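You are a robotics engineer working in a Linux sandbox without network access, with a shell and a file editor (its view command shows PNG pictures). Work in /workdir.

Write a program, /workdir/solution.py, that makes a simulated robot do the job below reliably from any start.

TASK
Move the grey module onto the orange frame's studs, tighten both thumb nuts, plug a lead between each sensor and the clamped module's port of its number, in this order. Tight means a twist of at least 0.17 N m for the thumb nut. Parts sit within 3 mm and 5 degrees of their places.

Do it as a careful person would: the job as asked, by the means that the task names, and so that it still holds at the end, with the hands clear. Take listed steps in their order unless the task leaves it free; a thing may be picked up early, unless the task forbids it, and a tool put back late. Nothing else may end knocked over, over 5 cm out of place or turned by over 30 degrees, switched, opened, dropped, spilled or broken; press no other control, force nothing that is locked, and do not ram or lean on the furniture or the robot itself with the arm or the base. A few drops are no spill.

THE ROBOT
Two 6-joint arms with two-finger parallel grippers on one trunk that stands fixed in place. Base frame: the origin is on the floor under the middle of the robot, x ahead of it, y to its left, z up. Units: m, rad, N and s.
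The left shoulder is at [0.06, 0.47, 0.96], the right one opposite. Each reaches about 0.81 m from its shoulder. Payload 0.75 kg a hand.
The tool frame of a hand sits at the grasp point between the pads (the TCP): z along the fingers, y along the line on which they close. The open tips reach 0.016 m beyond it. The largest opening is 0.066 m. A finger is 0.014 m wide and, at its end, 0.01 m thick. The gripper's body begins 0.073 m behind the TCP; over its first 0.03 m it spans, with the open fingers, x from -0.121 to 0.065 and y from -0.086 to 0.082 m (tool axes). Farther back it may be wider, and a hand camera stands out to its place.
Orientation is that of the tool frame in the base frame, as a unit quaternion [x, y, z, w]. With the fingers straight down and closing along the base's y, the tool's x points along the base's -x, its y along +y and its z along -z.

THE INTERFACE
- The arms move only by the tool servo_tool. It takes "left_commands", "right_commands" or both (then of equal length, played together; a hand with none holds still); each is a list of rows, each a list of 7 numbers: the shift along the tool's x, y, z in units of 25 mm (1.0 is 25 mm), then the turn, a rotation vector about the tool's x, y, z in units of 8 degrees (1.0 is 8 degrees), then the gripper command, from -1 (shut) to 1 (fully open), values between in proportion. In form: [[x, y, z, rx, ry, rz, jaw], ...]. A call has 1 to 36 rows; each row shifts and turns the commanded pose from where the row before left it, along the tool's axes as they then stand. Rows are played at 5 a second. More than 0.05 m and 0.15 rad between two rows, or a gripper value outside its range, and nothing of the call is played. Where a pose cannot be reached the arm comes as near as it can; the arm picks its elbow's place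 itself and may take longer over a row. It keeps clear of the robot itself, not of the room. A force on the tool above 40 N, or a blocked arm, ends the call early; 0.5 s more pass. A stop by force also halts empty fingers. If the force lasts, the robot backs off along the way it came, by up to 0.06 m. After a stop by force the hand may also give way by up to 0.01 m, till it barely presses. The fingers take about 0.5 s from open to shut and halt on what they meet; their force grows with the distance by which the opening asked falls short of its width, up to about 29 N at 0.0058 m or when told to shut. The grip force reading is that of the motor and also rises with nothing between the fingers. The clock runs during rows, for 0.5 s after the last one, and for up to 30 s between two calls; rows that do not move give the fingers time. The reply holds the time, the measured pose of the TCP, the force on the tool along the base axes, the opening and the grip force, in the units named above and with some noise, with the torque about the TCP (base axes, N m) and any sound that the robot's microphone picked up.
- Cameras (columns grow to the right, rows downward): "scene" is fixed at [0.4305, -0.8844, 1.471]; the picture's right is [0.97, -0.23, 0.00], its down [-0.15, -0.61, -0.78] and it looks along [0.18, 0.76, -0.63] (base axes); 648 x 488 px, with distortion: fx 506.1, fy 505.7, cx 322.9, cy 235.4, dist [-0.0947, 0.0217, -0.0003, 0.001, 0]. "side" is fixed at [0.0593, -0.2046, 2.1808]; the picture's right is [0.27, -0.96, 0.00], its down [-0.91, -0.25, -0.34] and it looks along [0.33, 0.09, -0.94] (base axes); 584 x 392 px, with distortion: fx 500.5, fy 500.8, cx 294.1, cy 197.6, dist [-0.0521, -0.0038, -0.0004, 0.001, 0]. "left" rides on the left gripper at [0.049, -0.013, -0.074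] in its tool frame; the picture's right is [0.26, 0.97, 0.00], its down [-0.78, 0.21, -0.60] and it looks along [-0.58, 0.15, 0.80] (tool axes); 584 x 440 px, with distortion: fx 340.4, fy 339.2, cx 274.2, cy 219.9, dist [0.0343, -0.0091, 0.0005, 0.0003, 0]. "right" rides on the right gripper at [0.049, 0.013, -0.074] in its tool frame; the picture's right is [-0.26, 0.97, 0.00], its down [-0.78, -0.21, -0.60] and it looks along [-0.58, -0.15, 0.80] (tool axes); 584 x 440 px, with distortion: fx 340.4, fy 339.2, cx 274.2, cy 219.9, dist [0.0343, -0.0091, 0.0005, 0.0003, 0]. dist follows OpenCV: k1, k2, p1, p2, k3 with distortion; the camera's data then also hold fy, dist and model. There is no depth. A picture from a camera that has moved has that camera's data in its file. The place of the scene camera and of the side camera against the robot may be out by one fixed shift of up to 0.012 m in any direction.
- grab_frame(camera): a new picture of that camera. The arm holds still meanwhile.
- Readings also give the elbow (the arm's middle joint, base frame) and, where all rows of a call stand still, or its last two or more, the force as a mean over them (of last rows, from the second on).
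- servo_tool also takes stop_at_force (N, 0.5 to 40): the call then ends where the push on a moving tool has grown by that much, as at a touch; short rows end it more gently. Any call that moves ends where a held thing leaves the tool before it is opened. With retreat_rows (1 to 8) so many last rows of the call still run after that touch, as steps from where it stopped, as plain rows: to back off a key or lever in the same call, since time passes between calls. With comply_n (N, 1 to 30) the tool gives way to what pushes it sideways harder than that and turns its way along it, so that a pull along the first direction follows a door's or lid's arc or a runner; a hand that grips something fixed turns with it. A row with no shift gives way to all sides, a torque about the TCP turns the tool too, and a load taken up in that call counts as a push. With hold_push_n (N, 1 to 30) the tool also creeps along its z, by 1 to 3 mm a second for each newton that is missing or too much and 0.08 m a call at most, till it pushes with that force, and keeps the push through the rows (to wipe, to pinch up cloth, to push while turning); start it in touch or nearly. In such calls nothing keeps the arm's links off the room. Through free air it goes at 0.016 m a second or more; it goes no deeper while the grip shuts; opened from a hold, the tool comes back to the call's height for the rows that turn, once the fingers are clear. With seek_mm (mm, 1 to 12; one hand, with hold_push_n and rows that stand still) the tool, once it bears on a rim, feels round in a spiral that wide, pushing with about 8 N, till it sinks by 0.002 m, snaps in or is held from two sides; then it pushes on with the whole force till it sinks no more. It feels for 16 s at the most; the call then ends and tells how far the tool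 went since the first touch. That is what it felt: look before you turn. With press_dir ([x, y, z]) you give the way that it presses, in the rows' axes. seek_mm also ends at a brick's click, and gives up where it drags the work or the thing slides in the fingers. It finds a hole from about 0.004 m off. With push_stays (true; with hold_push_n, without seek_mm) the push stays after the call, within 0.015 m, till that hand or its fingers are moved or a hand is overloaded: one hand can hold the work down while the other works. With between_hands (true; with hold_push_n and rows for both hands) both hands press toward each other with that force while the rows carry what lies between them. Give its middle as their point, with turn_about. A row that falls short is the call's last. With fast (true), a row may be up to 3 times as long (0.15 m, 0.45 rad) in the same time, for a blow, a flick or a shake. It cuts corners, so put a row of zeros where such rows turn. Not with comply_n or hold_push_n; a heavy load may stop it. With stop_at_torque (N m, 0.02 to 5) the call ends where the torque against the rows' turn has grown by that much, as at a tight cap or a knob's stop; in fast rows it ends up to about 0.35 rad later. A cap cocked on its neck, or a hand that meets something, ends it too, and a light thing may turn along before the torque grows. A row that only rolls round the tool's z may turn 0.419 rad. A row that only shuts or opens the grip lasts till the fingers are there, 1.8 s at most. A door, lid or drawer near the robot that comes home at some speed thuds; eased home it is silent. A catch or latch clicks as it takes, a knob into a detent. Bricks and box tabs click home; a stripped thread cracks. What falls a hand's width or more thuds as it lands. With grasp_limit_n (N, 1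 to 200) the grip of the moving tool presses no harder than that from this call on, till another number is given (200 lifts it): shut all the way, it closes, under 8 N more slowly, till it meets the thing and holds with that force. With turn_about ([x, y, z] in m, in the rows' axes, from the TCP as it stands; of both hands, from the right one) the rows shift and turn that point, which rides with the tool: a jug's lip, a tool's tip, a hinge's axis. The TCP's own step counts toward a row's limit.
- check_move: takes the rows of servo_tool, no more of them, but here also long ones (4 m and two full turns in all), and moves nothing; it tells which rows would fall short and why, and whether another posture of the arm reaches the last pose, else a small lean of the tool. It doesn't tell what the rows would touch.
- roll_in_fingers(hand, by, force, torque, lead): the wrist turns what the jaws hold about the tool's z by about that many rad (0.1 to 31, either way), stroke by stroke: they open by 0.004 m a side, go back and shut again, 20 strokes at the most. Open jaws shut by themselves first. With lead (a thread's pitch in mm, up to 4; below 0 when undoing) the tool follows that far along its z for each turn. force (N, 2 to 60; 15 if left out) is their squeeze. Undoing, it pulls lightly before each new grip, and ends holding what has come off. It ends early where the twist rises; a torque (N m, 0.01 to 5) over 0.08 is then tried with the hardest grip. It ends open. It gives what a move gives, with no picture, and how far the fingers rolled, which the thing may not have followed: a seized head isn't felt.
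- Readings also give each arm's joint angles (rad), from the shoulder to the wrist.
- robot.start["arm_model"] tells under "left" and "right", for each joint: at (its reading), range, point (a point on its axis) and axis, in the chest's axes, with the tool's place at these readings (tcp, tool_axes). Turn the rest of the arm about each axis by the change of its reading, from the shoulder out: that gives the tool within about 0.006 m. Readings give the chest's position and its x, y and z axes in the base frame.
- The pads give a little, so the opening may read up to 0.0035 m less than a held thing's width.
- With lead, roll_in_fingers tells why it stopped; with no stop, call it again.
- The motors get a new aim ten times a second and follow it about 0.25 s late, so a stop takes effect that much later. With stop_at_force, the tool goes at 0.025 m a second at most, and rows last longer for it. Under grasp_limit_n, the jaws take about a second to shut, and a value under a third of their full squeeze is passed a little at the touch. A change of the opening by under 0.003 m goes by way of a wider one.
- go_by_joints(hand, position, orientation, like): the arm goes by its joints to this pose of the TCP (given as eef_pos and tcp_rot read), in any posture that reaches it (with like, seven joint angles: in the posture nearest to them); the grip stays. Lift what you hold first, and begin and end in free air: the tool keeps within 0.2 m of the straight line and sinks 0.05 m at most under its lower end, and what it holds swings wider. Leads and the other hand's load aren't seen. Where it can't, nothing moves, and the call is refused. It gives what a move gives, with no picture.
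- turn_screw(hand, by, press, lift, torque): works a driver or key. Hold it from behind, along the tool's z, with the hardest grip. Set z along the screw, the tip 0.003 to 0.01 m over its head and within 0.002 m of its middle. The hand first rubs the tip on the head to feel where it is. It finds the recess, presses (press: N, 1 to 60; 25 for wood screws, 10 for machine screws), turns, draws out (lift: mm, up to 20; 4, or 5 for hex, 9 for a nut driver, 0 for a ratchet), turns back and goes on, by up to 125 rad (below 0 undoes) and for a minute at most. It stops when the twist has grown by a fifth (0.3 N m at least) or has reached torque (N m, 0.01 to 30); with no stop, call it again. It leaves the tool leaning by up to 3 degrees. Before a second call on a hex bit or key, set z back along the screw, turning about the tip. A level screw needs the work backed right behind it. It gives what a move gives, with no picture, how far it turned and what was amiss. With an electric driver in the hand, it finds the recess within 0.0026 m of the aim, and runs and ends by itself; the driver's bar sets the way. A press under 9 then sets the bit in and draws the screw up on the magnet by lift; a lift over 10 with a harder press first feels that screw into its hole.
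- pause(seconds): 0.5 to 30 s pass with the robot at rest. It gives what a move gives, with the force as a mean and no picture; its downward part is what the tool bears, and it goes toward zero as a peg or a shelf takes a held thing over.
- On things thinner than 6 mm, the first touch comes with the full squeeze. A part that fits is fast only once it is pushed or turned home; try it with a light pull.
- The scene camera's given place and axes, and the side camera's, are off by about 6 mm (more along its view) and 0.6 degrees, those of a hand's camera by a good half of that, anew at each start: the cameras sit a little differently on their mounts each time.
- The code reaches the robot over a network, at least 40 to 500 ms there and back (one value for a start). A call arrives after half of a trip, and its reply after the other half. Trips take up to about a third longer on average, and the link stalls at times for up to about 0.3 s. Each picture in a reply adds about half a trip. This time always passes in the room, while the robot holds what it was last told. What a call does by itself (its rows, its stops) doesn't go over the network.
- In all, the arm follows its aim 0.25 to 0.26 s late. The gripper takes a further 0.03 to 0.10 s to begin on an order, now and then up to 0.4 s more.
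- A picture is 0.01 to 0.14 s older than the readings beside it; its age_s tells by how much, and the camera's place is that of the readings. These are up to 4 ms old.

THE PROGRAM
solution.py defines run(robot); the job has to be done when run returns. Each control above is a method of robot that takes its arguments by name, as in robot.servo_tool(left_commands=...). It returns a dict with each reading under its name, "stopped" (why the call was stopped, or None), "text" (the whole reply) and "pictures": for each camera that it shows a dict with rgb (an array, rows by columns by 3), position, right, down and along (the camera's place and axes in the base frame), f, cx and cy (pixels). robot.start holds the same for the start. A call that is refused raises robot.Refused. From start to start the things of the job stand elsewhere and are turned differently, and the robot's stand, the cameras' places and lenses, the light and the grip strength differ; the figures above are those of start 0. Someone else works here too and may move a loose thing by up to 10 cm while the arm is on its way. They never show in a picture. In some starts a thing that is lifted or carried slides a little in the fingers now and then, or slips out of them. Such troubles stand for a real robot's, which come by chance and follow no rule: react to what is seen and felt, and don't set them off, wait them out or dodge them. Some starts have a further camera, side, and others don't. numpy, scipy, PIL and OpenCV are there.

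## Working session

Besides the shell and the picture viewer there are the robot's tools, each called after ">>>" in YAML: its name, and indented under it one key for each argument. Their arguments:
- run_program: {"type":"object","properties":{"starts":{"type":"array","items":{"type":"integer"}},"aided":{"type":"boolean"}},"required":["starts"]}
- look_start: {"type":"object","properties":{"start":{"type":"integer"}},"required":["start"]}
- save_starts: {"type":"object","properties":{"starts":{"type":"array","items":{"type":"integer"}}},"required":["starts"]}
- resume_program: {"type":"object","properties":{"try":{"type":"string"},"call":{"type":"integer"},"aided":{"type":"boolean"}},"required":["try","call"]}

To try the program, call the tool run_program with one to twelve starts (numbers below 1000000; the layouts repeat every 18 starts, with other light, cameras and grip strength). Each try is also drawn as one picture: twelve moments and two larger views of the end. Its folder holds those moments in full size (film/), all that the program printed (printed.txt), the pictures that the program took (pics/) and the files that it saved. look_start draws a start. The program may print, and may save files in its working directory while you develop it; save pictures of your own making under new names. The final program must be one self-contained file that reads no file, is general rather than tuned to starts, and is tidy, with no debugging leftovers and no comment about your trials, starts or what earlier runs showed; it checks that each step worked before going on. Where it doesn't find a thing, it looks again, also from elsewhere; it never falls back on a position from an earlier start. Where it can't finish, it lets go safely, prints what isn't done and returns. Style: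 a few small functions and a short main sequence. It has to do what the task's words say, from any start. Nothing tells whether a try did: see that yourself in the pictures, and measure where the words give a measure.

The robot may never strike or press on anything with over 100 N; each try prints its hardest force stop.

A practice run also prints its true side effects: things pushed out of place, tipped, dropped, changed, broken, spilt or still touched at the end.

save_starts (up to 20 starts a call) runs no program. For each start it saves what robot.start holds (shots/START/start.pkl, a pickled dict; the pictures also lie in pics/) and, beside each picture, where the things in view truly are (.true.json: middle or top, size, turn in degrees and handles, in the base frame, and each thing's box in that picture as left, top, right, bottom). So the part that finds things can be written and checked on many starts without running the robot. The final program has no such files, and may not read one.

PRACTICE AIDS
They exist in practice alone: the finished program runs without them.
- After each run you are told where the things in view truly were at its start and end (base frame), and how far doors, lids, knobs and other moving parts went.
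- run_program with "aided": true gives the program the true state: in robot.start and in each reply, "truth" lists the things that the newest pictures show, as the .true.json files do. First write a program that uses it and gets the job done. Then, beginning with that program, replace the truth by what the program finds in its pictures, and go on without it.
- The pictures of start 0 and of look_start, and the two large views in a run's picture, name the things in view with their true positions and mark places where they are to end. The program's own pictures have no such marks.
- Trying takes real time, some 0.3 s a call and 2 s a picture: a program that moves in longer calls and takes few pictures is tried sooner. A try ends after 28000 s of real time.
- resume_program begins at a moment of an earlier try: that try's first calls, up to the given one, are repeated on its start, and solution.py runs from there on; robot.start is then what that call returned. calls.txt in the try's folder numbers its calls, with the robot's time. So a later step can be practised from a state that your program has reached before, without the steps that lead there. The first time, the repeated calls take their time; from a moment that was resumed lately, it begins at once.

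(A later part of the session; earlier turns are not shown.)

```bash
cd /workdir && cat src/30_see.py src/40_parts.py
```

```text
# ---------------------------------------------------------------- pictures, and fitting a part's edges to them

LIGHT, WARM, ANY = range(3)


class View:
    """A picture, the pose of its camera (T) and the mask of pixels that the fingers leave free."""

    def __init__(self, picture):
        self.rgb = picture['rgb']
        self.height, self.width = self.rgb.shape[:2]
        self.focal = np.array([picture['f'], picture.get('fy', picture['f'])])
        self.centre = np.array([picture['cx'], picture['cy']])
        self.dist = np.array(picture.get('dist', np.zeros(5)), float)
        R = np.array([picture['right'], picture['down'], picture['along']]).T
        self.T = pose(Rotation.from_matrix(R).as_matrix(), picture['position'])
        self.free = np.ones((self.height, self.width), np.uint8)
        colour = self.rgb.astype(np.float32)
        grey = colour.mean(2)
        self.white = max(np.percentile(grey, 90), 40)
        self.channels = np.dstack([grey, .7 * (colour[..., 0] - colour[..., 2])]) / self.white

    def pixels(self, P):
        """Pixels of points given in the camera's axes."""
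        x, y = np.moveaxis(np.clip(P[..., :2] / np.maximum(P[..., 2:], 1e-3), -2, 2), -1, 0)
        r = np.minimum(x * x + y * y, 1.5)
        k1, k2, p1, p2 = self.dist[:4]
        d = 1 + k1 * r + k2 * r * r
        return np.stack([x * d + 2 * p1 * x * y + p2 * (r + 2 * x * x),
                         y * d + p1 * (r + 2 * y * y) + 2 * p2 * x * y], -1) * self.focal + self.centre

    def project(self, points):
        return self.pixels(apply(inv(self.T), points))

    def rays(self, pixels):
        K = np.array([[self.focal[0], 0, self.centre[0]], [0, self.focal[1], self.centre[1]], [0, 0, 1]])
        m = cv2.undistortPoints(np.asarray(pixels, float).reshape(-1, 1, 2), K, self.dist).reshape(-1, 2)
        return np.c_[m, np.ones(len(m))] @ self.T[:3, :3].T

    def sample(self, image, points):
        """The image's values at a grid of points, and where they are seen."""
        u = self.project(points).astype(np.float32)
        return (cv2.remap(image, u[..., 0], u[..., 1], cv2.INTER_LINEAR),
                cv2.remap(self.free, u[..., 0], u[..., 1], cv2.INTER_NEAREST) > 0)

    def cover(self, points, margin=4):
        """Masks the hull of these points (camera axes)."""
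        hull = cv2.convexHull(np.int32(np.clip(self.pixels(points), -2000, 2000)))
        cv2.fillConvexPoly(self.free, hull, 0)
        cv2.polylines(self.free, [hull], True, 0, 2 * margin)


def edge_points(points, along, outward, channel, sign):
    """Rows of point, tangent, outward way, channel, and sign of inside less outside (0: either)."""
    n = len(points)
    return np.c_[points, np.broadcast_to(along, (n, 3)), np.broadcast_to(outward, (n, 3)),
                 np.full(n, channel), np.full(n, sign)]


def segment(a, b, outward, channel, sign, n):
    a, b = np.asarray(a, float), np.asarray(b, float)
    return edge_points(a + np.outer((np.arange(n) + .5) / n * .9 + .05, b - a), unit(b - a), outward, channel, sign)


def circle(centre, radius, channel, sign, n=16):
    outward = about(2, np.arange(n) * 2 * np.pi / n)[..., 0]
    return edge_points(centre + radius * outward, np.cross(Z, outward), outward, channel, sign)


def arc(z, radius, eye, near, channel, sign, n=16, centre=(0, 0)):
    """The near or the far half of a circle round the z axis."""
    E = circle(np.array([*centre, z]), radius, channel, sign, n)
    facing = ((eye - E[:, :3]) * E[:, 6:9]).sum(1) / norm(eye - E[:, :3], axis=1)
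    return E[facing > .1 if near else facing < -.1]


def rectangle(centre, hx, hy, channel, sign, nx=4, ny=4):
    c = np.asarray(centre, float)
    return np.vstack([segment(c + s * a - b, c + s * a + b, s * unit(a), channel, sign, n)
                      for a, b, n in ((hx * X, hy * Y, ny), (hy * Y, hx * X, nx)) for s in (1, -1)])


def outline(low, high, eye, channel, sign, counts, bevel=0., foot=True):
    """The silhouette of a box with rounded edges."""
    box, E = np.array([low, high], float), [np.zeros((0, 11))]
    for a, sb, sc in itertools.product(range(3), (-1, 1), (-1, 1)):
        b, c = (a + 1) % 3, (a + 2) % 3
        p, corner, outward = box[0].copy(), np.zeros(3), np.zeros(3)
        p[b], p[c], corner[b], corner[c] = box[int(sb > 0), b], box[int(sc > 0), c], sb, sc
        facing = (eye - p) * corner
        if facing[b] * facing[c] < 0 and (foot or a == 2 or p[2] > low[2]):
            outward[b], outward[c] = sb * abs(facing[c]), sc * abs(facing[b])
            p += (unit(outward) - corner) * bevel
            E.append(segment(p, p + np.eye(3)[a] * (box[1, a] - box[0, a]), unit(outward), channel, sign, counts[a]))
    return np.vstack(E)


def flanks(r0, r1, z0, z1, eye, channel, sign, n=4, centre=(0, 0)):
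    """The two sides of a cylinder or cone along z."""
    c = np.array([*centre, 0.])
    half = np.arccos(min(1, r0 / max(norm((eye - c)[:2]), 1e-6)))
    return np.vstack([segment(c + o * r0 + z0 * Z, c + o * r1 + z1 * Z, o, channel, sign, n)
                      for o in about(2, heading(eye - c) + np.array([half, -half]))[..., 0]])


def unhidden(E, eye, boxes, inset=1.5 * MM):
    """The edge points that no box hides from the eye."""
    length = norm(eye - E[:, :3], axis=1)
    way = (eye - E[:, :3]) / length[:, None] + 1e-9
    seen = np.ones(len(E), bool)
    for low, high in boxes:
        a, b = (np.add(low, inset) - E[:, :3]) / way, (np.subtract(high, inset) - E[:, :3]) / way
        enter, leave = np.minimum(a, b).max(1), np.maximum(a, b).min(1)
        seen &= ~((enter < leave) & (leave > 0) & (enter < length))
    return E[seen]


def match_edges(view, C, E, reach):
    """For the model points in view (C: model to camera): point, normal, pixels to the nearest edge, its weight."""
    P = apply(C, E[:, :3])
    u = view.pixels(P)
    seen = (P[:, 2] > .02) & (u > 3).all(1) & (u < [view.width - 4, view.height - 4]).all(1)
    seen[seen] = view.free[u[seen, 1].astype(int), u[seen, 0].astype(int)] > 0
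    E, P, u = E[seen], P[seen], u[seen]
    if not len(E):
        return P, u, np.zeros(0), np.zeros(0)
    along, outward = (view.pixels(P + E[:, k:k + 3] @ C[:3, :3].T * MM) - u for k in (3, 6))
    along /= norm(along, axis=1, keepdims=True) + 1e-9
    normal = np.c_[-along[:, 1], along[:, 0]]
    normal *= np.sign((outward * normal).sum(1) + 1e-12)[:, None]
    steps = np.arange(-np.ceil(reach) - 2, np.ceil(reach) + 3)
    lines = [(u[:, None] + steps[:, None] * normal[:, None] + s * along[:, None]).astype(np.float32)
             for s in (0, -1.2, 1.2)]
    profile = np.mean([cv2.remap(view.channels, g[..., 0], g[..., 1], cv2.INTER_LINEAR,
                                 borderMode=cv2.BORDER_REPLICATE) for g in lines], 0)
    free = cv2.remap(view.free, lines[0][..., 0], lines[0][..., 1], cv2.INTER_NEAREST)[:, 1:-1] > 0
    fall, channel, sign = profile[:, :-2] - profile[:, 2:], E[:, 9:10], E[:, 10:]
    single = np.where(channel == LIGHT, fall[..., 0], fall[..., 1])
    g = np.where(channel == ANY, norm(fall, axis=2), np.where(sign == 0, np.abs(single), single * sign)) * free
    peaks = (g[:, 1:-1] >= g[:, :-2]) & (g[:, 1:-1] > g[:, 2:])
    score = np.sqrt(np.maximum(g[:, 1:-1], 0)) * peaks * np.exp(-.5 * (steps[2:-2] / (.8 * reach)) ** 2)
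    k, each = score.argmax(1) + 1, np.arange(len(E))
    a, b, c = g[each, k - 1], g[each, k], g[each, k + 1]
    offset = steps[k + 1] + np.clip(.5 * (a - c) / np.minimum(a - 2 * b + c, -1e-6), -.6, .6)
    return P, normal, offset, np.clip((b - .025) / .08, 0, 1) * (score.max(1) > 0)


class Fit:
    """Pose T of a model fitted to some views, given a guess with its covariance and the search widths in pixels."""

    def __init__(self, views, model, guess, covariance, reaches=(12, 8, 5, 3, 2, 2), start=None):
        self.T, prior = guess if start is None else start, inv(covariance)
        for reach in reaches:
            J, offset, weight = (np.concatenate(part) for part in zip(*(self.measure(v, model, reach) for v in views)))
            step, scale = np.zeros(6), max(reach / 3, .6)
            for _ in range(4):
                w = weight / (1 + ((offset - J @ step) / scale) ** 2) ** 2 / (2 * scale) ** 2
                self.information = (J.T * w) @ J
                step = np.linalg.solve(self.information + prior, (J.T * w) @ offset - prior @ gap(self.T, guess))
            self.T = nudged(self.T, step)
        self.support = (weight * (np.abs(offset - J @ step) < reach / 2)).sum()
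        self.share = self.support / max(len(offset), 1)

    def measure(self, view, model, reach):
        C = inv(view.T) @ self.T
        P, normal, offset, weight = match_edges(view, C, model(inv(C)[:3, 3]), reach)
        g = normal * view.focal
        g = np.c_[g, -(g * P[:, :2]).sum(1) / P[:, 2]] / P[:, 2:]
        R = view.T[:3, :3]
        return np.c_[g @ R.T, np.cross(P - C[:3, 3], g) @ R.T], offset, weight


# ---------------------------------------------------------------- the parts' shapes

# Frame: origin on the middle of its plate, x from the sensors toward the studs.
PLATE, FEET, PLATE_HEIGHT = np.array([.1, .15]), np.array([.09, .175]), .042
SENSORS = np.array([[-.0562, y, .036] for y in (.114, .038, -.038, -.114)])
SENSOR_LABELS = SENSORS * [0, 1, 0] + [-.0853, 0, 0]
STUDS = np.array([[.051, .108, .012], [.051, -.108, .012]])
FRAME_BLOCKS = [((x - .0137, y - .0137, 0), (x + .0137, y + .0137, z)) for x, y, z in SENSORS]
FRAME_BLOCKS += [((.0717, -.0597, 0), (.0827, .0597, .0117))]
# Module: origin under the middle of its flange; the ports in the order of their numbers.
FLANGE, BODY = np.array([.0258, .122, .003]), ((-.0274, -.0657, .003), (.0274, .0657, .045))
PORTS = np.array([[.0077, y, .046] for y in (.048, .016, -.016, -.048)])
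HOLES = np.array([[.0109, .108, .003], [.0109, -.108, .003]])
SEAT, STUD_HEIGHT = flat(STUDS[0, 0] - HOLES[0, 0], 0, .0013), .0143
# Nut: origin under its neck. Plug: origin on its tip, z toward the lead.
NUT_RADIUS, NECK_RADIUS, NUT_NECK, NUT_HEAD, NUT_HEIGHT = .0122, .008, .0075, .014, .02
TIP, RING, PLUG, PLUG_RADIUS, CABLE, CABLE_RADIUS = .01, .023, .054, .007, .27, .0025


def frame_edges(eye, fine=True):
    E = [outline((*-PLATE, -.0117), (*PLATE, 0), eye, WARM, 1, (25, 36, 2), .0015),
         outline(*FRAME_BLOCKS[-1], eye, WARM, -1, (2, 14, 2))]
    for block, socket, label in zip(FRAME_BLOCKS, SENSORS, SENSOR_LABELS):
        E += [outline(*block, eye, LIGHT, -1, (4, 4, 4), .001), rectangle(label, .0111, .0152, WARM, -1)]
        E += [circle(socket, .0088, LIGHT, 1)] * fine
    return unhidden(np.vstack(E), eye, FRAME_BLOCKS)


def module_edges(eye):
    rim = rectangle((0, 0, FLANGE[2]), *FLANGE[:2], ANY, 0, 8, 40)
    E = [outline(*BODY, eye, ANY, 0, (5, 16, 5), .003, foot=False), rim[np.abs(rim[:, 1]) > .075],
         rectangle((-.01535, 0, BODY[1][2]), .00815, .0622, LIGHT, 1, 3, 16)]
    E += [circle(port, .0085, ANY, 0) for port in PORTS] + [circle(port, .0043, LIGHT, -1, 10) for port in PORTS]
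    E += [circle(hole, .00335, LIGHT, -1, 10) for hole in HOLES]
    return unhidden(np.vstack(E), eye, [BODY])


def nut_edges(eye):
    E = np.vstack([flanks(NUT_RADIUS, NUT_RADIUS, NUT_NECK, NUT_HEIGHT, eye, ANY, 0, 6),
                   flanks(NECK_RADIUS, NECK_RADIUS, 0, NUT_NECK, eye, ANY, 0, 5),
                   *(circle(z * Z, NUT_RADIUS - .25 * MM, ANY, 0, n) for z, n in ((NUT_HEIGHT, 36), (NUT_NECK, 28))),
                   circle(0 * Z, NECK_RADIUS, ANY, 0, 20), circle(0 * Z, .0037, LIGHT, -1, 12)])
    way = eye - E[:, :3]
    ray = E[:, None, :3] + (way / norm(way, axis=1, keepdims=True))[:, None] * np.arange(.001, .028, .0015)[:, None]
    solid = norm(ray[..., :2], axis=2) < np.where(ray[..., 2] > NUT_NECK, NUT_RADIUS, NECK_RADIUS) - .45 * MM
    return E[~(solid & (ray[..., 2] > 0) & (ray[..., 2] < NUT_HEIGHT)).any(1)]


def plug_edges(eye):
    def seam(z, radius, channel, sign, near=True, n=16):
        E = arc(z, radius, eye, near, channel, sign, n)
        E[:, 6:9] = Z
        return E

    from_tip = eye[2] < TIP
    E = np.vstack([flanks(.004, .004, .001, TIP - .001, eye, ANY, 0, 4), seam(.0003, .0035, ANY, 0, not from_tip, 12),
                   flanks(.0075, .0075, TIP, RING, eye, ANY, 0, 6), seam(TIP, .0074, LIGHT, -1), seam(RING, .0074, LIGHT, 1),
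                   flanks(.007, .007, RING + .001, .044, eye, ANY, 0, 9), flanks(.007, .005, .0441, .046, eye, ANY, 0, 1),
                   flanks(.004, .003, .047, PLUG, eye, ANY, 0, 3), seam(PLUG, .0027, WARM, -1, n=12),
                   flanks(.0025, .0025, PLUG + .001, PLUG + .006, eye, WARM, 1, 3)])
    return unhidden(E, eye, [((-.0062, -.0062, TIP), (.0062, .0062, .045))], .0011)


def finger_edges(width):
    x, z, E = .0027, .0163, []
    for s in (1, -1):
        y = s * width / 2
        E += [segment((x - .0049, y, z), (x + .0049, y, z), Z, LIGHT, -1, 5),
              segment((x - .0049, y, z), (x - .0255, y + s * .0057, -.041), -X, LIGHT, -1, 20),
              segment((x + .0049, y + s * .0025, z), (x + .0145, y + s * .0224, -.031), X + s * Y + Z, LIGHT, -1, 24)[:16]]
    return np.vstack(E)


def finger_hulls(width):
    """Corner points (tool axes) of solids that hide as much of a hand's picture as the fingers do."""
    wedge = np.array([[-2.2, 0, 16.3], [7.6, 0, 16.3], [7.6, 2.5, 16.3], [-23, 5, -41], [19, 5, -41], [19, 27, -41],
                      [-23, 27, -41], [-40, 8, -70], [-40, 45, -70]])
    root = np.array([[x, y, z] for x in (-24, 21) for y in (8, 50) for z in (-30, -62)])
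    return [(hull * MM + [0, width / 2, 0]) * [1, s, 1] for hull in (wedge, root) for s in (1, -1)]


# ---------------------------------------------------------------- the room


class Room:
    """What is known of the things on the table, as boxes to keep clear of."""

    def __init__(self, chest):
        self.frame, self.boxes, self.depth, self.bays = None, {}, .62, {}
        self.put('stand', pose(p=chest), (-.3, -.7, -.9), (.178, .7, -.12))

    @property
    def table(self):
        return .88 if self.frame is None else self.frame[2, 3] - PLATE_HEIGHT

    def put(self, name, T, low, high):
        self.boxes[name] = (inv(T), np.add(high, low) / 2, np.subtract(high, low) / 2)

    def clear(self, kind):
        self.boxes = {name: box for name, box in self.boxes.items() if name[0] != kind}

    def set_frame(self, T):
        self.frame = T
        self.put('plate', T, (*-PLATE, -PLATE_HEIGHT), (*PLATE, 0))
        self.put('feet', T, (*-FEET, -PLATE_HEIGHT), (*FEET, .004 - PLATE_HEIGHT))
        for k, block in enumerate(FRAME_BLOCKS):
            self.put(('block', k), T, *block)

    def open_up(self, p):
        """Notes that a loose part lies here, so the table is free that far."""
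        self.bays[round(p[1], 1)] = max(self.bays.get(round(p[1], 1), 0), p[0] + .03)

    def solid(self, points, skip=None):
        """Distance to the table and the boxes."""
        least = points[..., 2] - self.table
        for T, centre, half in (box for name, box in self.boxes.items() if name[0] != skip):
            out = np.abs(apply(T, points) - centre) - half
            least = np.minimum(least, norm(np.maximum(out, 0), axis=-1) + np.minimum(out.max(-1), 0))
        return least

    def distance(self, points):
        """Beyond `depth` stand things that lean back from the work; they count as a sloping wall."""
        depth = self.depth
        for y, x in self.bays.items():
            depth = np.maximum(depth, x - np.maximum(np.abs(points[..., 1] - y) - .12, 0))
        return np.minimum(self.solid(points), depth + .45 * (points[..., 2] - self.table) - points[..., 0])
```

```bash
cd /workdir && cat src/50_sight.py src/55_find.py src/60_job.py src/61_fit_in.py
```

```text
# ---------------------------------------------------------------- looking, and measuring the arms against the frame


def mounting(side):
    """Pose of a hand's camera in its tool, as built."""
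    R = np.array([[.2555 * side, .9668, 0], [-.776, .205 * side, -.5965], [-.5767, .1524 * side, .8026]]).T
    return pose(Rotation.from_matrix(R).as_matrix(), (.0485, -.013 * side, -.074))


def look(arm):
    """A new picture from an arm's camera, placed by the true pose of the hand."""
    view = View(arm.robot.grab_frame(camera=arm.hand)['pictures'][arm.hand])
    view.arm, view.reading, view.rounding, view.gape = arm, arm.reading, arm.rounding, arm.width
    view.T = arm.pose @ arm.lens
    for hull in finger_hulls(arm.width):
        view.cover(apply(inv(arm.lens), hull))
    return view


def measure_lens(arm, views):
    """Finds how the camera sits on the hand from where it sees the fingers."""
    steps, built = [], mounting(arm.side)
    for view in views:
        bare = View.__new__(View)
        bare.__dict__.update(view.__dict__, T=np.eye(4), free=np.ones_like(view.free))
        fit = Fit([bare], lambda eye: finger_edges(view.gape), inv(built), spread(.004, .005), (25, 16, 10, 6, 4, 3, 2, 2))
        steps.append((fit.support, gap(inv(fit.T), built)))
    best = max(support for support, _ in steps)
    return nudged(built, np.median([step for support, step in steps if support > .9 * best], 0))


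def best_pose(arm, poses, costs=0., margin=.015, opening=None, alone=False):
    """Index of the pose that is reached best, or None; clear of things, joints off their limits, little travel."""
    qs = np.array([arm.joints_for(T) for T in poses]).reshape(-1, 6)
    cost = costs + 4 * np.maximum(.3 - arm.slack(qs), 0) + .05 * np.abs(qs - arm.joints).sum(1)
    for k in np.argsort(cost):
        if arm.slack(qs[k]) > 0 and arm.clearance(qs[k], opening, alone)[0] > margin:
            return k
    return None


def eyeing(arm, R, target, distance):
    """The tool's pose with axes R from which its camera sees a target just beyond the fingertips."""
    return pose(R, target - R @ (mounting(arm.side)[:3, 3] + unit([-.36, .1 * arm.side, .93]) * distance))


def face(arm, target, distance, turn=0., tilt=25 * DEG, roll=0.):
    """Points a hand's camera at a target, as near to the given way (turn: off the line from the shoulder) as it can."""
    changes = np.array(list(itertools.product((0, -20, 20, -40, 40), (0, 12, -12, 25, 40), (0, -40, 40, 90, -90), (0, 20, 40))))
    poses = []
    for more_turn, more_tilt, more_roll, farther in changes:
        R = leaning(heading(target - arm.shoulder) + turn + more_turn * DEG, tilt + more_tilt * DEG, roll + more_roll * DEG)
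        poses.append(eyeing(arm, R, target, distance * (1 + farther / 100)))
    k = best_pose(arm, poses, np.abs(changes) @ [.01, .015, .005, .02], margin=.035)
    if k is None:
        raise Trouble('the %s camera cannot be brought to bear' % arm.hand)
    arm.move(poses[k])
    return look(arm)


def overhead(view, z, centre, half, step):
    """Grid of points on a level plane; rows run along x, columns along y."""
    xs, ys = (np.arange(c - h, c + h, step) for c, h in zip(centre, np.broadcast_to(half, 2)))
    return np.stack(np.broadcast_arrays(xs[:, None], ys, z), -1)


def matches(features, seen, grid, pattern, radius, yaws, count, apart=None):
    """Best (score, pose) of a pattern, a function of a part's own x and y, on a map of features.

    Where the map has several layers, the one that fits worst counts."""
    step = grid[1, 0, 0] - grid[0, 0, 0]
    x, y = np.mgrid[-int(radius / step):int(radius / step) + 1, -int(radius / step):int(radius / step) + 1] * step
    maps = np.atleast_3d(features * (seen if features.ndim == 2 else seen[..., None])).astype(np.float32)
    scores = []
    for yaw in yaws:
        kernel = np.atleast_3d(pattern(x * np.cos(yaw) + y * np.sin(yaw), y * np.cos(yaw) - x * np.sin(yaw)))
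        kernel = (kernel / np.abs(kernel).sum((0, 1))).astype(np.float32)
        scores.append(np.min([cv2.filter2D(maps[..., k], -1, kernel[..., k], borderType=cv2.BORDER_CONSTANT)
                              for k in range(maps.shape[2])], 0))
    scores, found, near = np.array(scores), [], max(2, int((apart or radius / 3) / step))
    for _ in range(count):
        a, i, j = np.unravel_index(scores.argmax(), scores.shape)
        found.append((scores[a, i, j], flat(*grid[i, j], yaws[a])))
        scores[np.abs(wrap(yaws - yaws[a])) < 1, max(i - near, 0):i + near + 1, max(j - near, 0):j + near + 1] = -9
    return found


def inside(x, y, hx, hy):
    return (np.abs(x) < hx) & (np.abs(y) < hy)


def orange(view):
    r, g, b = np.moveaxis(view.rgb.astype(np.float32), 2, 0)
    return ((r > 1.45 * b + 12) & (r > 1.15 * g) & (r > .4 * view.white)).astype(np.float32)


def frame_pattern(x, y):
    plate = 2. * inside(x, y, *PLATE) - inside(x, y, *(PLATE + .04))
    return plate - 3. * sum(inside(x + .066, y - sensor[1], .03, .016) for sensor in SENSORS)


def fit_frame(view, guess, covariance, rough=(18, 12, 8, 5)):
    start = Fit([view], lambda eye: frame_edges(eye, False), guess, covariance, rough).T if rough else None
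    return Fit([view], frame_edges, guess, covariance, (4, 3, 2, 2), start)


def anchored(view):
    """Corrects the pose of a view's camera by what it shows of the frame."""
    frame = view.arm.room.frame
    fit = fit_frame(view, frame, carried(spread(1.2 * MM, .3 * DEG), view.T, frame[:3, 3]), (5,))
    say('anchor', mmdeg(gap(fit.T, frame)), int(fit.support))  #DEV
    if fit.support > 50:
        view.T = frame @ inv(fit.T) @ view.T
    return view


def find_frame(view, centre=(.5, 0, .78), half=.4):
    """The frame's fit in a view whose camera may be some degrees out."""
    grid = overhead(view, centre[2], centre[:2], half, .005)
    colour, seen = view.sample(2 * orange(view) - 1, grid)
    found = matches(colour, seen, grid, frame_pattern, .24, np.arange(0, 360, 6) * DEG, 4)
    fit = max((fit_frame(view, T, spread(.03, .07)) for _, T in found), key=lambda f: f.support)
    return fit if fit.support > 110 and fit.share > .6 else None


class Calibration:
    """Joint offsets and camera mounts of both arms, and the frame's pose, from all sightings of the frame."""

    PRIOR = np.r_[np.tile(np.r_[[1.2 * DEG] * 3, [2.5 * DEG] * 3, [.6 * MM] * 3, [.15 * DEG] * 3], 2), 1, 1, 1, 1]

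    def __init__(self, arms, room):
        self.arms, self.room, self.sightings, self.state = arms, room, [], np.zeros(28)
        self.lenses = [arm.lens for arm in arms]

    def predict(self, state, k, reading, rounding):
        own = state[12 * k:12 * k + 12]
        hand = shifted(self.arms[k].tool_at(reading + own[:6]), rounding)
        return hand @ nudged(self.lenses[k], own[6:]), flat(*state[24:])

    def add(self, view, fit):
        if not self.sightings:
            self.state[24:] = *fit.T[:3, 3], heading(fit.T[:3, 0])
        noise = inv(fit.information + 1e3 * np.eye(6)) + carried(spread(.35 * MM, .07 * DEG), view.T, fit.T[:3, 3])
        self.sightings = self.sightings[-39:] + [(self.arms.index(view.arm), view.reading, view.rounding,
                                                  inv(view.T) @ fit.T, np.linalg.cholesky(inv(noise)).T)]

    def solve(self):
        for _ in range(3):
            H, b = np.diag(self.PRIOR ** -2.), -np.r_[self.state[:24], np.zeros(4)] / self.PRIOR ** 2
            for k, reading, rounding, C, weight in self.sightings:
                def miss(state):
                    camera, frame = self.predict(state, k, reading, rounding)
                    return weight @ gap(camera @ C, frame)
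                r, J = miss(self.state), np.zeros((6, 28))
                for i in [*range(12 * k, 12 * k + 12), *range(24, 28)]:
                    J[:, i] = (miss(self.state + 1e-5 * np.eye(28)[i]) - r) / 1e-5
                trust = 1 / (1 + r @ r / 20) if len(self.sightings) > 6 else 1
                H, b = H + trust * J.T @ J, b - trust * J.T @ r
            self.state += np.linalg.solve(H, b)
        for k, arm in enumerate(self.arms):
            arm.offsets = self.state[12 * k:12 * k + 6].copy()
            arm.lens = nudged(self.lenses[k], self.state[12 * k + 6:12 * k + 12])
        self.room.set_frame(flat(*self.state[24:]))


# ---------------------------------------------------------------- finding the loose things


def best_fit(views, model, guesses, covariance, reaches=(8, 5, 3, 2)):
    return max((Fit(views, model, T, covariance, reaches) for T in guesses), key=lambda fit: fit.support)


def contrast(view, grid, size):
    """Brightness on a grid against that of the surroundings, and where it is seen."""
    grey, seen = view.sample(view.channels[..., 0], grid)
    sigma = size / norm(grid[1, 0] - grid[0, 0])
    weight = seen.astype(np.float32)
    around = cv2.GaussianBlur(grey * weight, (0, 0), sigma) / (cv2.GaussianBlur(weight, (0, 0), sigma) + 1e-4)
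    return np.clip((grey - around) / (around + .1), -.6, .6), seen


def module_pattern(x, y):
    ports = [np.hypot(x - px, y - py) for px, py, _ in PORTS]
    label = inside(x + .01535, y, .008, .062) * 1.
    body = inside(x, y, *BODY[1][:2]) * .25 - inside(x, y, *np.add(BODY[1][:2], .012)) * .25
    pattern = label - .45 * inside(x + .01535, y, .018, .07) + body + sum(1. * (r < .008) - 3.5 * (r < .0043) for r in ports)
    return pattern + .3 * inside(x, y, *BODY[1][:2])


def find_module(view, z, centre, half):
    """Fit of the module standing at height z near the centre, or None."""
    grid = overhead(view, z + BODY[1][2], centre[:2], np.add(half, .08), .002)
    found = matches(*contrast(view, grid, .03), grid, module_pattern, .085, np.arange(0, 360, 5) * DEG, 6)
    level, loose = spread([.006, .006, .003], [.01, .01, .06]), spread(.008, .1)
    fit = best_fit([view], module_edges, [shifted(T, -BODY[1][2] * Z) for _, T in found], level)
    guesses = [fit.T, fit.T @ flat(0, 0, 0, np.pi)]
    fit = best_fit([view], module_edges, guesses, level)
    if fit.share < .65:
        top = pose(p=BODY[1][2] * Z)
        guesses = [T @ top @ pose(about(axis, a)) @ inv(top) for T in guesses for axis in (0, 1) for a in (-.12, .12)]
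        fit = best_fit([view], module_edges, guesses + [fit.T], loose, (10, 8, 5, 3, 2))
    return fit if fit.support > 90 and fit.share > .52 else None


def yellow(view, vivid=.45, bright=.2):
    hue, saturation, value = np.moveaxis(cv2.cvtColor(view.rgb.astype(np.float32), cv2.COLOR_RGB2HSV), 2, 0)
    return ((hue > 31) & (hue < 70) & (saturation > vivid) & (value > bright * view.white)).astype(np.float32)


def nut_pattern(x, y):
    r = np.hypot(x, y)
    return 3. * (r < .0105) - (r > .015) * (r < .023)


def head(nut):
    return apply(nut, NUT_HEAD * Z)


def rest_height(nut):
    """How high over its support the head of a nut is, which rests on one of its rims."""
    rims = ((0, NECK_RADIUS), (NUT_NECK, NUT_RADIUS), (NUT_HEIGHT, NUT_RADIUS))
    return max((NUT_HEAD - z) * nut[2, 2] + radius * norm(nut[:2, 2]) for z, radius in rims)


def nut_shadow(view, nut):
    """Mask of the pixels that a nut covers."""
    mask = np.zeros_like(view.free)
    for radius, ends in ((NECK_RADIUS, (0, NUT_NECK)), (NUT_RADIUS, (NUT_NECK, NUT_HEIGHT))):
        rims = np.vstack([circle(z * Z, radius, ANY, 0, 24)[:, :3] for z in ends])
        cv2.fillConvexPoly(mask, cv2.convexHull(np.int32(16 * view.project(apply(nut, rims)))), 1, shift=4)
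    return mask > 0


def nut_merit(view, nut, brass, near):
    """How well a nut explains the brass in a region: it covers it, its edges show, and its face is plain."""
    eye, covered = view.T[:3, 3], nut_shadow(view, nut)[near]
    overlap = (covered & brass[near]).sum() / max((covered | brass[near]).sum(), 1)
    size = MM * view.focal[0] / norm(head(nut) - eye)
    shown = match_edges(view, inv(view.T) @ nut, nut_edges(apply(inv(nut), eye)), max(1.3 * size, 1.5))[3]
    face = view.sample(view.channels[..., 0], apply(nut, overhead(view, NUT_HEIGHT, (0, 0), .007, .001)))[0]
    rough = np.hypot(*np.gradient(face / (face.mean() + .1))).mean() * max(unit(eye - head(nut)) @ nut[:3, 2], 0)
    global PARTS; PARTS = overlap, shown.mean(), rough  #DEV
    return overlap + .5 * shown.sum() / max(len(shown), 30) - 2 * rough - .5


def resting_nut(view, point, z, brass):
    """(Merit, pose) of a nut seen toward a point, which stands, leans, lies or stands on its head at height z."""
    eye, found = view.T[:3, 3], []
    size = MM * view.focal[0] / norm(point - eye)
    near = cv2.circle(np.zeros_like(view.free), np.int32(view.project(point)), int(22 * size), 1, -1) > 0
    near &= (view.free > 0) & (brass | (orange(view) == 0))
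    for tilt, step in ((0, 360), (180, 360), (55, 20), (90, 20)):
        for yaw in range(0, 360, step):
            T = pose(about(2, yaw * DEG) @ about(1, tilt * DEG))
            centre = eye + (point - eye) * (z + rest_height(T) - eye[2]) / (point[2] - eye[2])
            T = shifted(T, centre - apply(T, .0125 * Z))
            covariance = carried(spread([.003, .003, .0015], [.01, .01, .15]), pose(p=centre), T[:3, 3])
            T = Fit([view], nut_edges, T, covariance, np.maximum(np.array([5, 3.5, 2.4]) * size, 3)).T
            found.append((nut_merit(view, T, brass, near) + .04 * (tilt == 0), T))
            found[-1] += PARTS  #DEV
    global FOUND; FOUND = found  #DEV
    return max(found, key=lambda nut: nut[0])[:2]


def find_nuts(view, z, centre, half):
    """(Merit, pose) of each nut that rests at height z near the centre."""
    grid, brass = overhead(view, z + .014, centre[:2], np.add(half, .025), .0015), yellow(view, .15, .12)
    found = matches(*view.sample(2 * brass - 1, grid), grid, nut_pattern, .024, np.zeros(1), 4, .02)
    nuts = [resting_nut(view, T[:3, 3], z, brass > 0) for score, T in found if score > .6]
    return [nut for nut in nuts if nut[0] > .4]


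def plug_pattern(x, y):
    """A plug seen from the side, from the end of its boot; the layers are brightness and yellowness."""
    body, ring, tip = inside(x - .019, y, .0105, .0055), inside(x - .0375, y, .0055, .0055), inside(x - .049, y, .004, .003)
    beside = inside(x - .019, np.abs(y) - .011, .011, .002) | inside(x - .052, np.abs(y) - .008, .005, .002)
    cable = inside(x + .007, y, .006, .0025)
    return np.dstack([.7 * beside + 1.4 * ring - body - tip, 1. * cable - .2 * inside(x - .011, y, .009, .004)])


def find_plugs(view, plane, half, yaws, covariance, count=10):
    """Fits of the plugs whose axes lie in a plane (z = 0 of that pose) near its origin."""
    grid = overhead(view, 0, (0, 0), half, .0015)
    light, seen = contrast(view, apply(plane, grid), .015)
    features = np.dstack([np.clip(3 * light, -1, 1), view.sample(yellow(view), apply(plane, grid))[0]])
    fits = []
    for score, T in matches(features, seen, grid, plug_pattern, .06, yaws, count, .015):
        guess = plane @ T @ pose(about(1, -np.pi / 2), PLUG * X)
        pixel = norm(guess[:3, 3] - view.T[:3, 3]) / view.focal[0]
        if score > .1:
            fits.append(Fit([view], plug_edges, guess, covariance, np.maximum(np.array([6, 4, 2.5, 1.5]) * MM / pixel, (6, 4, 3, 3))))
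    return [fit for fit in fits if fit.share > .58 and fit.support > 36]


def cable_end_pattern(x, y):
    return np.dstack([inside(x + .0065, y, .0065, .0019), inside(x - .0045, y, .0035, .003) | inside(x, np.abs(y) - .006, .003, .0015)]) * 1.


def edge_scores(view, E, poses, width=1.3 * MM):
    """A quick measure of how well some edges of a model show at each of these poses."""
    sides = [view.sample(view.channels, (E[:, :3] + s * width * E[:, 6:9]) @ poses[:, :3, :3].swapaxes(1, 2) + poses[:, None, :3, 3])
             for s in (-1, 1)]
    fall, seen = sides[0][0] - sides[1][0], sides[0][1] & sides[1][1]
    step = np.where(E[:, 9] == ANY, norm(fall, axis=2), np.where(E[:, 9] == LIGHT, fall[..., 0], fall[..., 1]) * E[:, 10])
    return (np.where(seen, np.clip(step / .15, -1, 1), .5) * np.where(E[:, 9] == ANY, 1, 1.5)).mean(1)


def fit_plugs(view, guesses, covariance, count):
    """Fits from the likeliest guesses; these come in groups that show the same side to the camera."""
    eye, fits = view.T[:3, 3], []
    scores = [edge_scores(view, plug_edges(apply(inv(group[0]), eye))[::2], group) for group in guesses]
    for k in np.argsort([-score.max() for score in scores])[:count]:
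        T = guesses[k][scores[k].argmax()]
        pixel = norm(T[:3, 3] - eye) / view.focal[0]
        fits.append(Fit([view], plug_edges, T, covariance, np.maximum(np.array([2.5, 2, 1.5, 1]) * MM / pixel, 3)))
    return fits


def cable_ends(view, near, half):
    """Poses, as far off as a point and near it, at which a cable ends that comes from above; x goes on its way."""
    grid, plane = overhead(view, 0, (0, 0), half + .015, .001), pose(axes_along(view.T[:3, 3] - near, -Z), near)
    cable, seen = view.sample(yellow(view), apply(plane, grid))
    ends = matches(np.dstack([1.1 * cable, 1 - 2 * cable]), seen | True, grid, cable_end_pattern, .014, np.arange(-70, 71, 10) * DEG, 8, .009)
    return [plane @ T for score, T in sorted(ends, key=lambda end: .15 * norm(end[1][:3, 3]) / half - end[0]) if score > .65]


def find_free_plug(view, near, half):
    """Fit of a plug that hangs, perhaps askew, with the end of its boot near a point; or None."""
    eye, fits = view.T[:3, 3], []
    for end in cable_ends(view, near, half)[:3] + [pose(axes_along(eye - near, -Z), near)]:
        ray, way = unit(end[:3, 3] - eye), end[:3, 0]
        turns = np.array([pose(rot(ray * angle), step * way) for angle in np.arange(-39, 40, 3) * DEG for step in (-.0025, 0, .0025)])
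        upright = axes_along(np.cross(ray, np.cross(ray, way)), ray)
        guesses = [pose(p=eye + ray * depth) @ turns @ pose(upright @ about(1, pitch)) @ pose(p=-PLUG * Z)
                   for depth in norm(near - eye) + np.linspace(-half, half, 7) * .8 for pitch in np.arange(-64, 65, 8) * DEG]
        fits += [fit for fit in fit_plugs(view, guesses, spread(.008, .2), 14) if fit.share > .6 and fit.support > 40]
        if any(fit.share > .78 for fit in fits):
            break
    return max(fits, default=None, key=lambda fit: fit.support - 4 * (norm(apply(fit.T, PLUG * Z) - near) / half) ** 2 + 6 * fit.T[2, 2])


def digit_scores(view, frame):
    """How much each sensor's label looks like each of the numbers 1 to 4."""
    strokes = ([4, 9, 14, 4, 14, 34, 4, 34, 23, 34], [5, 10, 9, 4, 18, 4, 22, 10, 19, 18, 5, 32, 5, 34, 23, 34],
               [5, 9, 9, 4, 18, 4, 22, 10, 17, 18, 11, 18, 17, 18, 23, 25, 19, 33, 9, 34, 4, 28], [19, 35, 19, 4, 3, 27, 25, 27])
    digits = [cv2.GaussianBlur(cv2.polylines(np.ones((39, 28), np.float32), [np.reshape(s, (-1, 2))], False, 0, 4), (0, 0), 1.2)
              for s in strokes]
    grids = [apply(frame, overhead(view, 0, label[:2], (.011, .009), .0005)[::-1, ::-1]) for label in SENSOR_LABELS]
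    return np.array([[cv2.matchTemplate(patch, digit, cv2.TM_CCOEFF_NORMED).max() * seen.all() for digit in digits]
                     for patch, seen in (view.sample(view.channels[..., 0], grid) for grid in grids)])


# ---------------------------------------------------------------- the job


class Job:
    """The two arms and all that they have learnt."""

    def __init__(self, robot):
        self.robot, self.room = robot, Room(robot.start['chest position'])
        self.left, self.right = self.arms = [Arm(robot, hand, self.room) for hand in SIDE]
        self.left.other, self.right.other = self.right, self.left
        for arm in self.arms:
            arm.lens = mounting(arm.side)
        self.calibration, self.sensors, self.module = None, None, None
        self.nuts, self.turned, self.plugs, self.tried = [], {}, [], []


def parking(arm):
    return pose(leaning(0, 0), arm.shoulder + [.24, -.06 * arm.side, .08])


def is_parked(arm):
    return np.abs(arm.joints_for(parking(arm)) - arm.joints).max() < .1


def park(arm):
    if not is_parked(arm):
        arm.move(parking(arm))


def first_sight(job):
    """Finds the frame from high up and measures the cameras' mounts on the way."""
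    for arm in job.arms:
        park(arm)
    for target, roll in itertools.product(((.48, 0, .78), (.45, .15, .78), (.45, -.15, .78)), (0, 2.4)):
        views = []
        for arm in job.arms:
            views.append([look(arm), face(arm, np.array(target), .4, roll=roll)])
            park(arm)
            arm.lens = measure_lens(arm, views[-1])
        for arm, (_, view) in zip(job.arms, views):
            view.T = shifted(arm.tool_at(view.reading), view.rounding) @ arm.lens
        found = [(view, fit) for _, view in views if (fit := find_frame(view))]
        if found:
            return found
    raise Trouble('the orange frame is nowhere to be seen')


def survey(job):
    """Learns where the frame and its sensors are, and how far each joint's reading is off, by looking from many sides."""
    found = first_sight(job)
    job.calibration = calibration = Calibration(job.arms, job.room)
    for view, fit in found:
        calibration.add(view, fit)
    calibration.solve()
    job.room.depth = job.room.frame[0, 3] + PLATE[0] + .02
    digits = np.zeros((4, 4))
    for arm in job.arms:
        good = 0
        for turn, tilt, roll, distance in ((0, 20, 0, .26), (30, 15, 80, .24), (-30, 55, 140, .24), (35, 60, -140, .22),
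                                           (0, 30, -70, .2), (-25, 45, 0, .2), (20, 35, 40, .3), (-20, 25, -30, .3)):
            view = face(arm, job.room.frame[:3, 3], distance, turn * DEG, tilt * DEG, roll * DEG)
            fit = find_frame(view, job.room.frame[:3, 3], .3)
            if fit:
                calibration.add(view, fit)
                calibration.solve()
                digits = np.maximum(digits, digit_scores(view, fit.T))
                good += 1
            if good == 6:
                break
        if good < 4:
            raise Trouble('the %s camera does not make out the frame' % arm.hand)
        park(arm)
    order = list(max(itertools.permutations(range(4)), key=lambda order: digits[order, range(4)].sum()))
    say('labels', order, digits[order, range(4)])  #DEV
    if np.sort(digits[order, range(4)])[1] < .75:
        raise Trouble('the numbers of the sensors cannot be read')
    job.sensors = apply(job.room.frame, SENSORS[order])


# ---------------------------------------------------------------- putting a held part into its place


def bear_down(arm, goal, point, forces, near=1. * MM, step=3 * MM, up=Z):
    """Lowers a point of the tool toward where it is in `goal`, ever harder; gives the height that is left."""
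    def height():
        return (apply(arm.pose, point) - apply(goal, point)) @ up

    for force in forces:
        for _ in range(12):
            before = height()
            arm.press(shifted(goal, max(before - step, 0) * up), point, -force * up)
            if step > 3 * MM: say('draw', round(height() * 1000, 1), arm.force, arm.other.force)  #DEV
            if height() < near:
                return height()
            if before - height() < step / 4 or not force:
                break
    return height()


def feel_in(arm, measure, rim, attempt, tries=14):
    """Tries a held part at the likeliest places till attempt(goal, point) gets it home.

    measure() gives the tool's pose with the part at home, and the part's foot in the tool's axes."""
    spots = np.stack(np.mgrid[-12:13, -12:13], -1).reshape(-1, 2) * .4 * MM
    belief = np.exp(-.5 * (norm(spots, axis=1) / (1.3 * MM)) ** 2)
    reach = np.exp(-.5 * (norm(spots[:, None] - spots, axis=2) / (1.3 * MM)) ** 2)
    for _ in range(tries):
        home, point = measure()
        goal = shifted(home, [*spots[(reach @ belief).argmax()], 0])
        arm.settle(shifted(goal, (rim + .003) * Z), point, 1.2 * MM, 4)
        done = attempt(goal, point)
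        touch = apply(arm.pose, point) - apply(home, point)
        say('peck', (goal - home)[:2, 3] * 1000, 'at', touch * 1000, done)  #DEV
        if done:
            return
        belief *= 1 - .8 * np.exp(-(norm(spots - touch[:2], axis=1) / (1.3 * MM)) ** 4)
        arm.press(arm.pose, point, 0 * Z)
        arm.slide(shifted(arm.pose, (rim + .005 - touch[2]) * Z))
    raise Trouble('the part does not go into its place')


def is_fast(arm, point):
    """Whether a held part stays in its place under a light pull."""
    before = arm.pose
    arm.press(shifted(before, .005 * Z), point, 3 * Z)
    rise = (apply(arm.pose, point) - apply(before, point))[2]
    say('pull', round(rise * 1000, 1))  #DEV
    return rise < .003


def let_go(arm, opening=WIDEST, rise=.06):
    arm.press(arm.pose, (0, 0, 0), 0 * Z)
    arm.grip(opening)
    arm.slide(shifted(arm.pose, rise * Z))


def put_down(arm, T, opening=WIDEST):
    """Sets a held part down where the tool comes to pose T."""
    arm.move(shifted(T, .03 * Z), .6)
    arm.slide(shifted(T, .004 * Z))
    bear_down(arm, shifted(T, -.003 * Z), np.zeros(3), (0, 1, 3))
    let_go(arm, opening)
```

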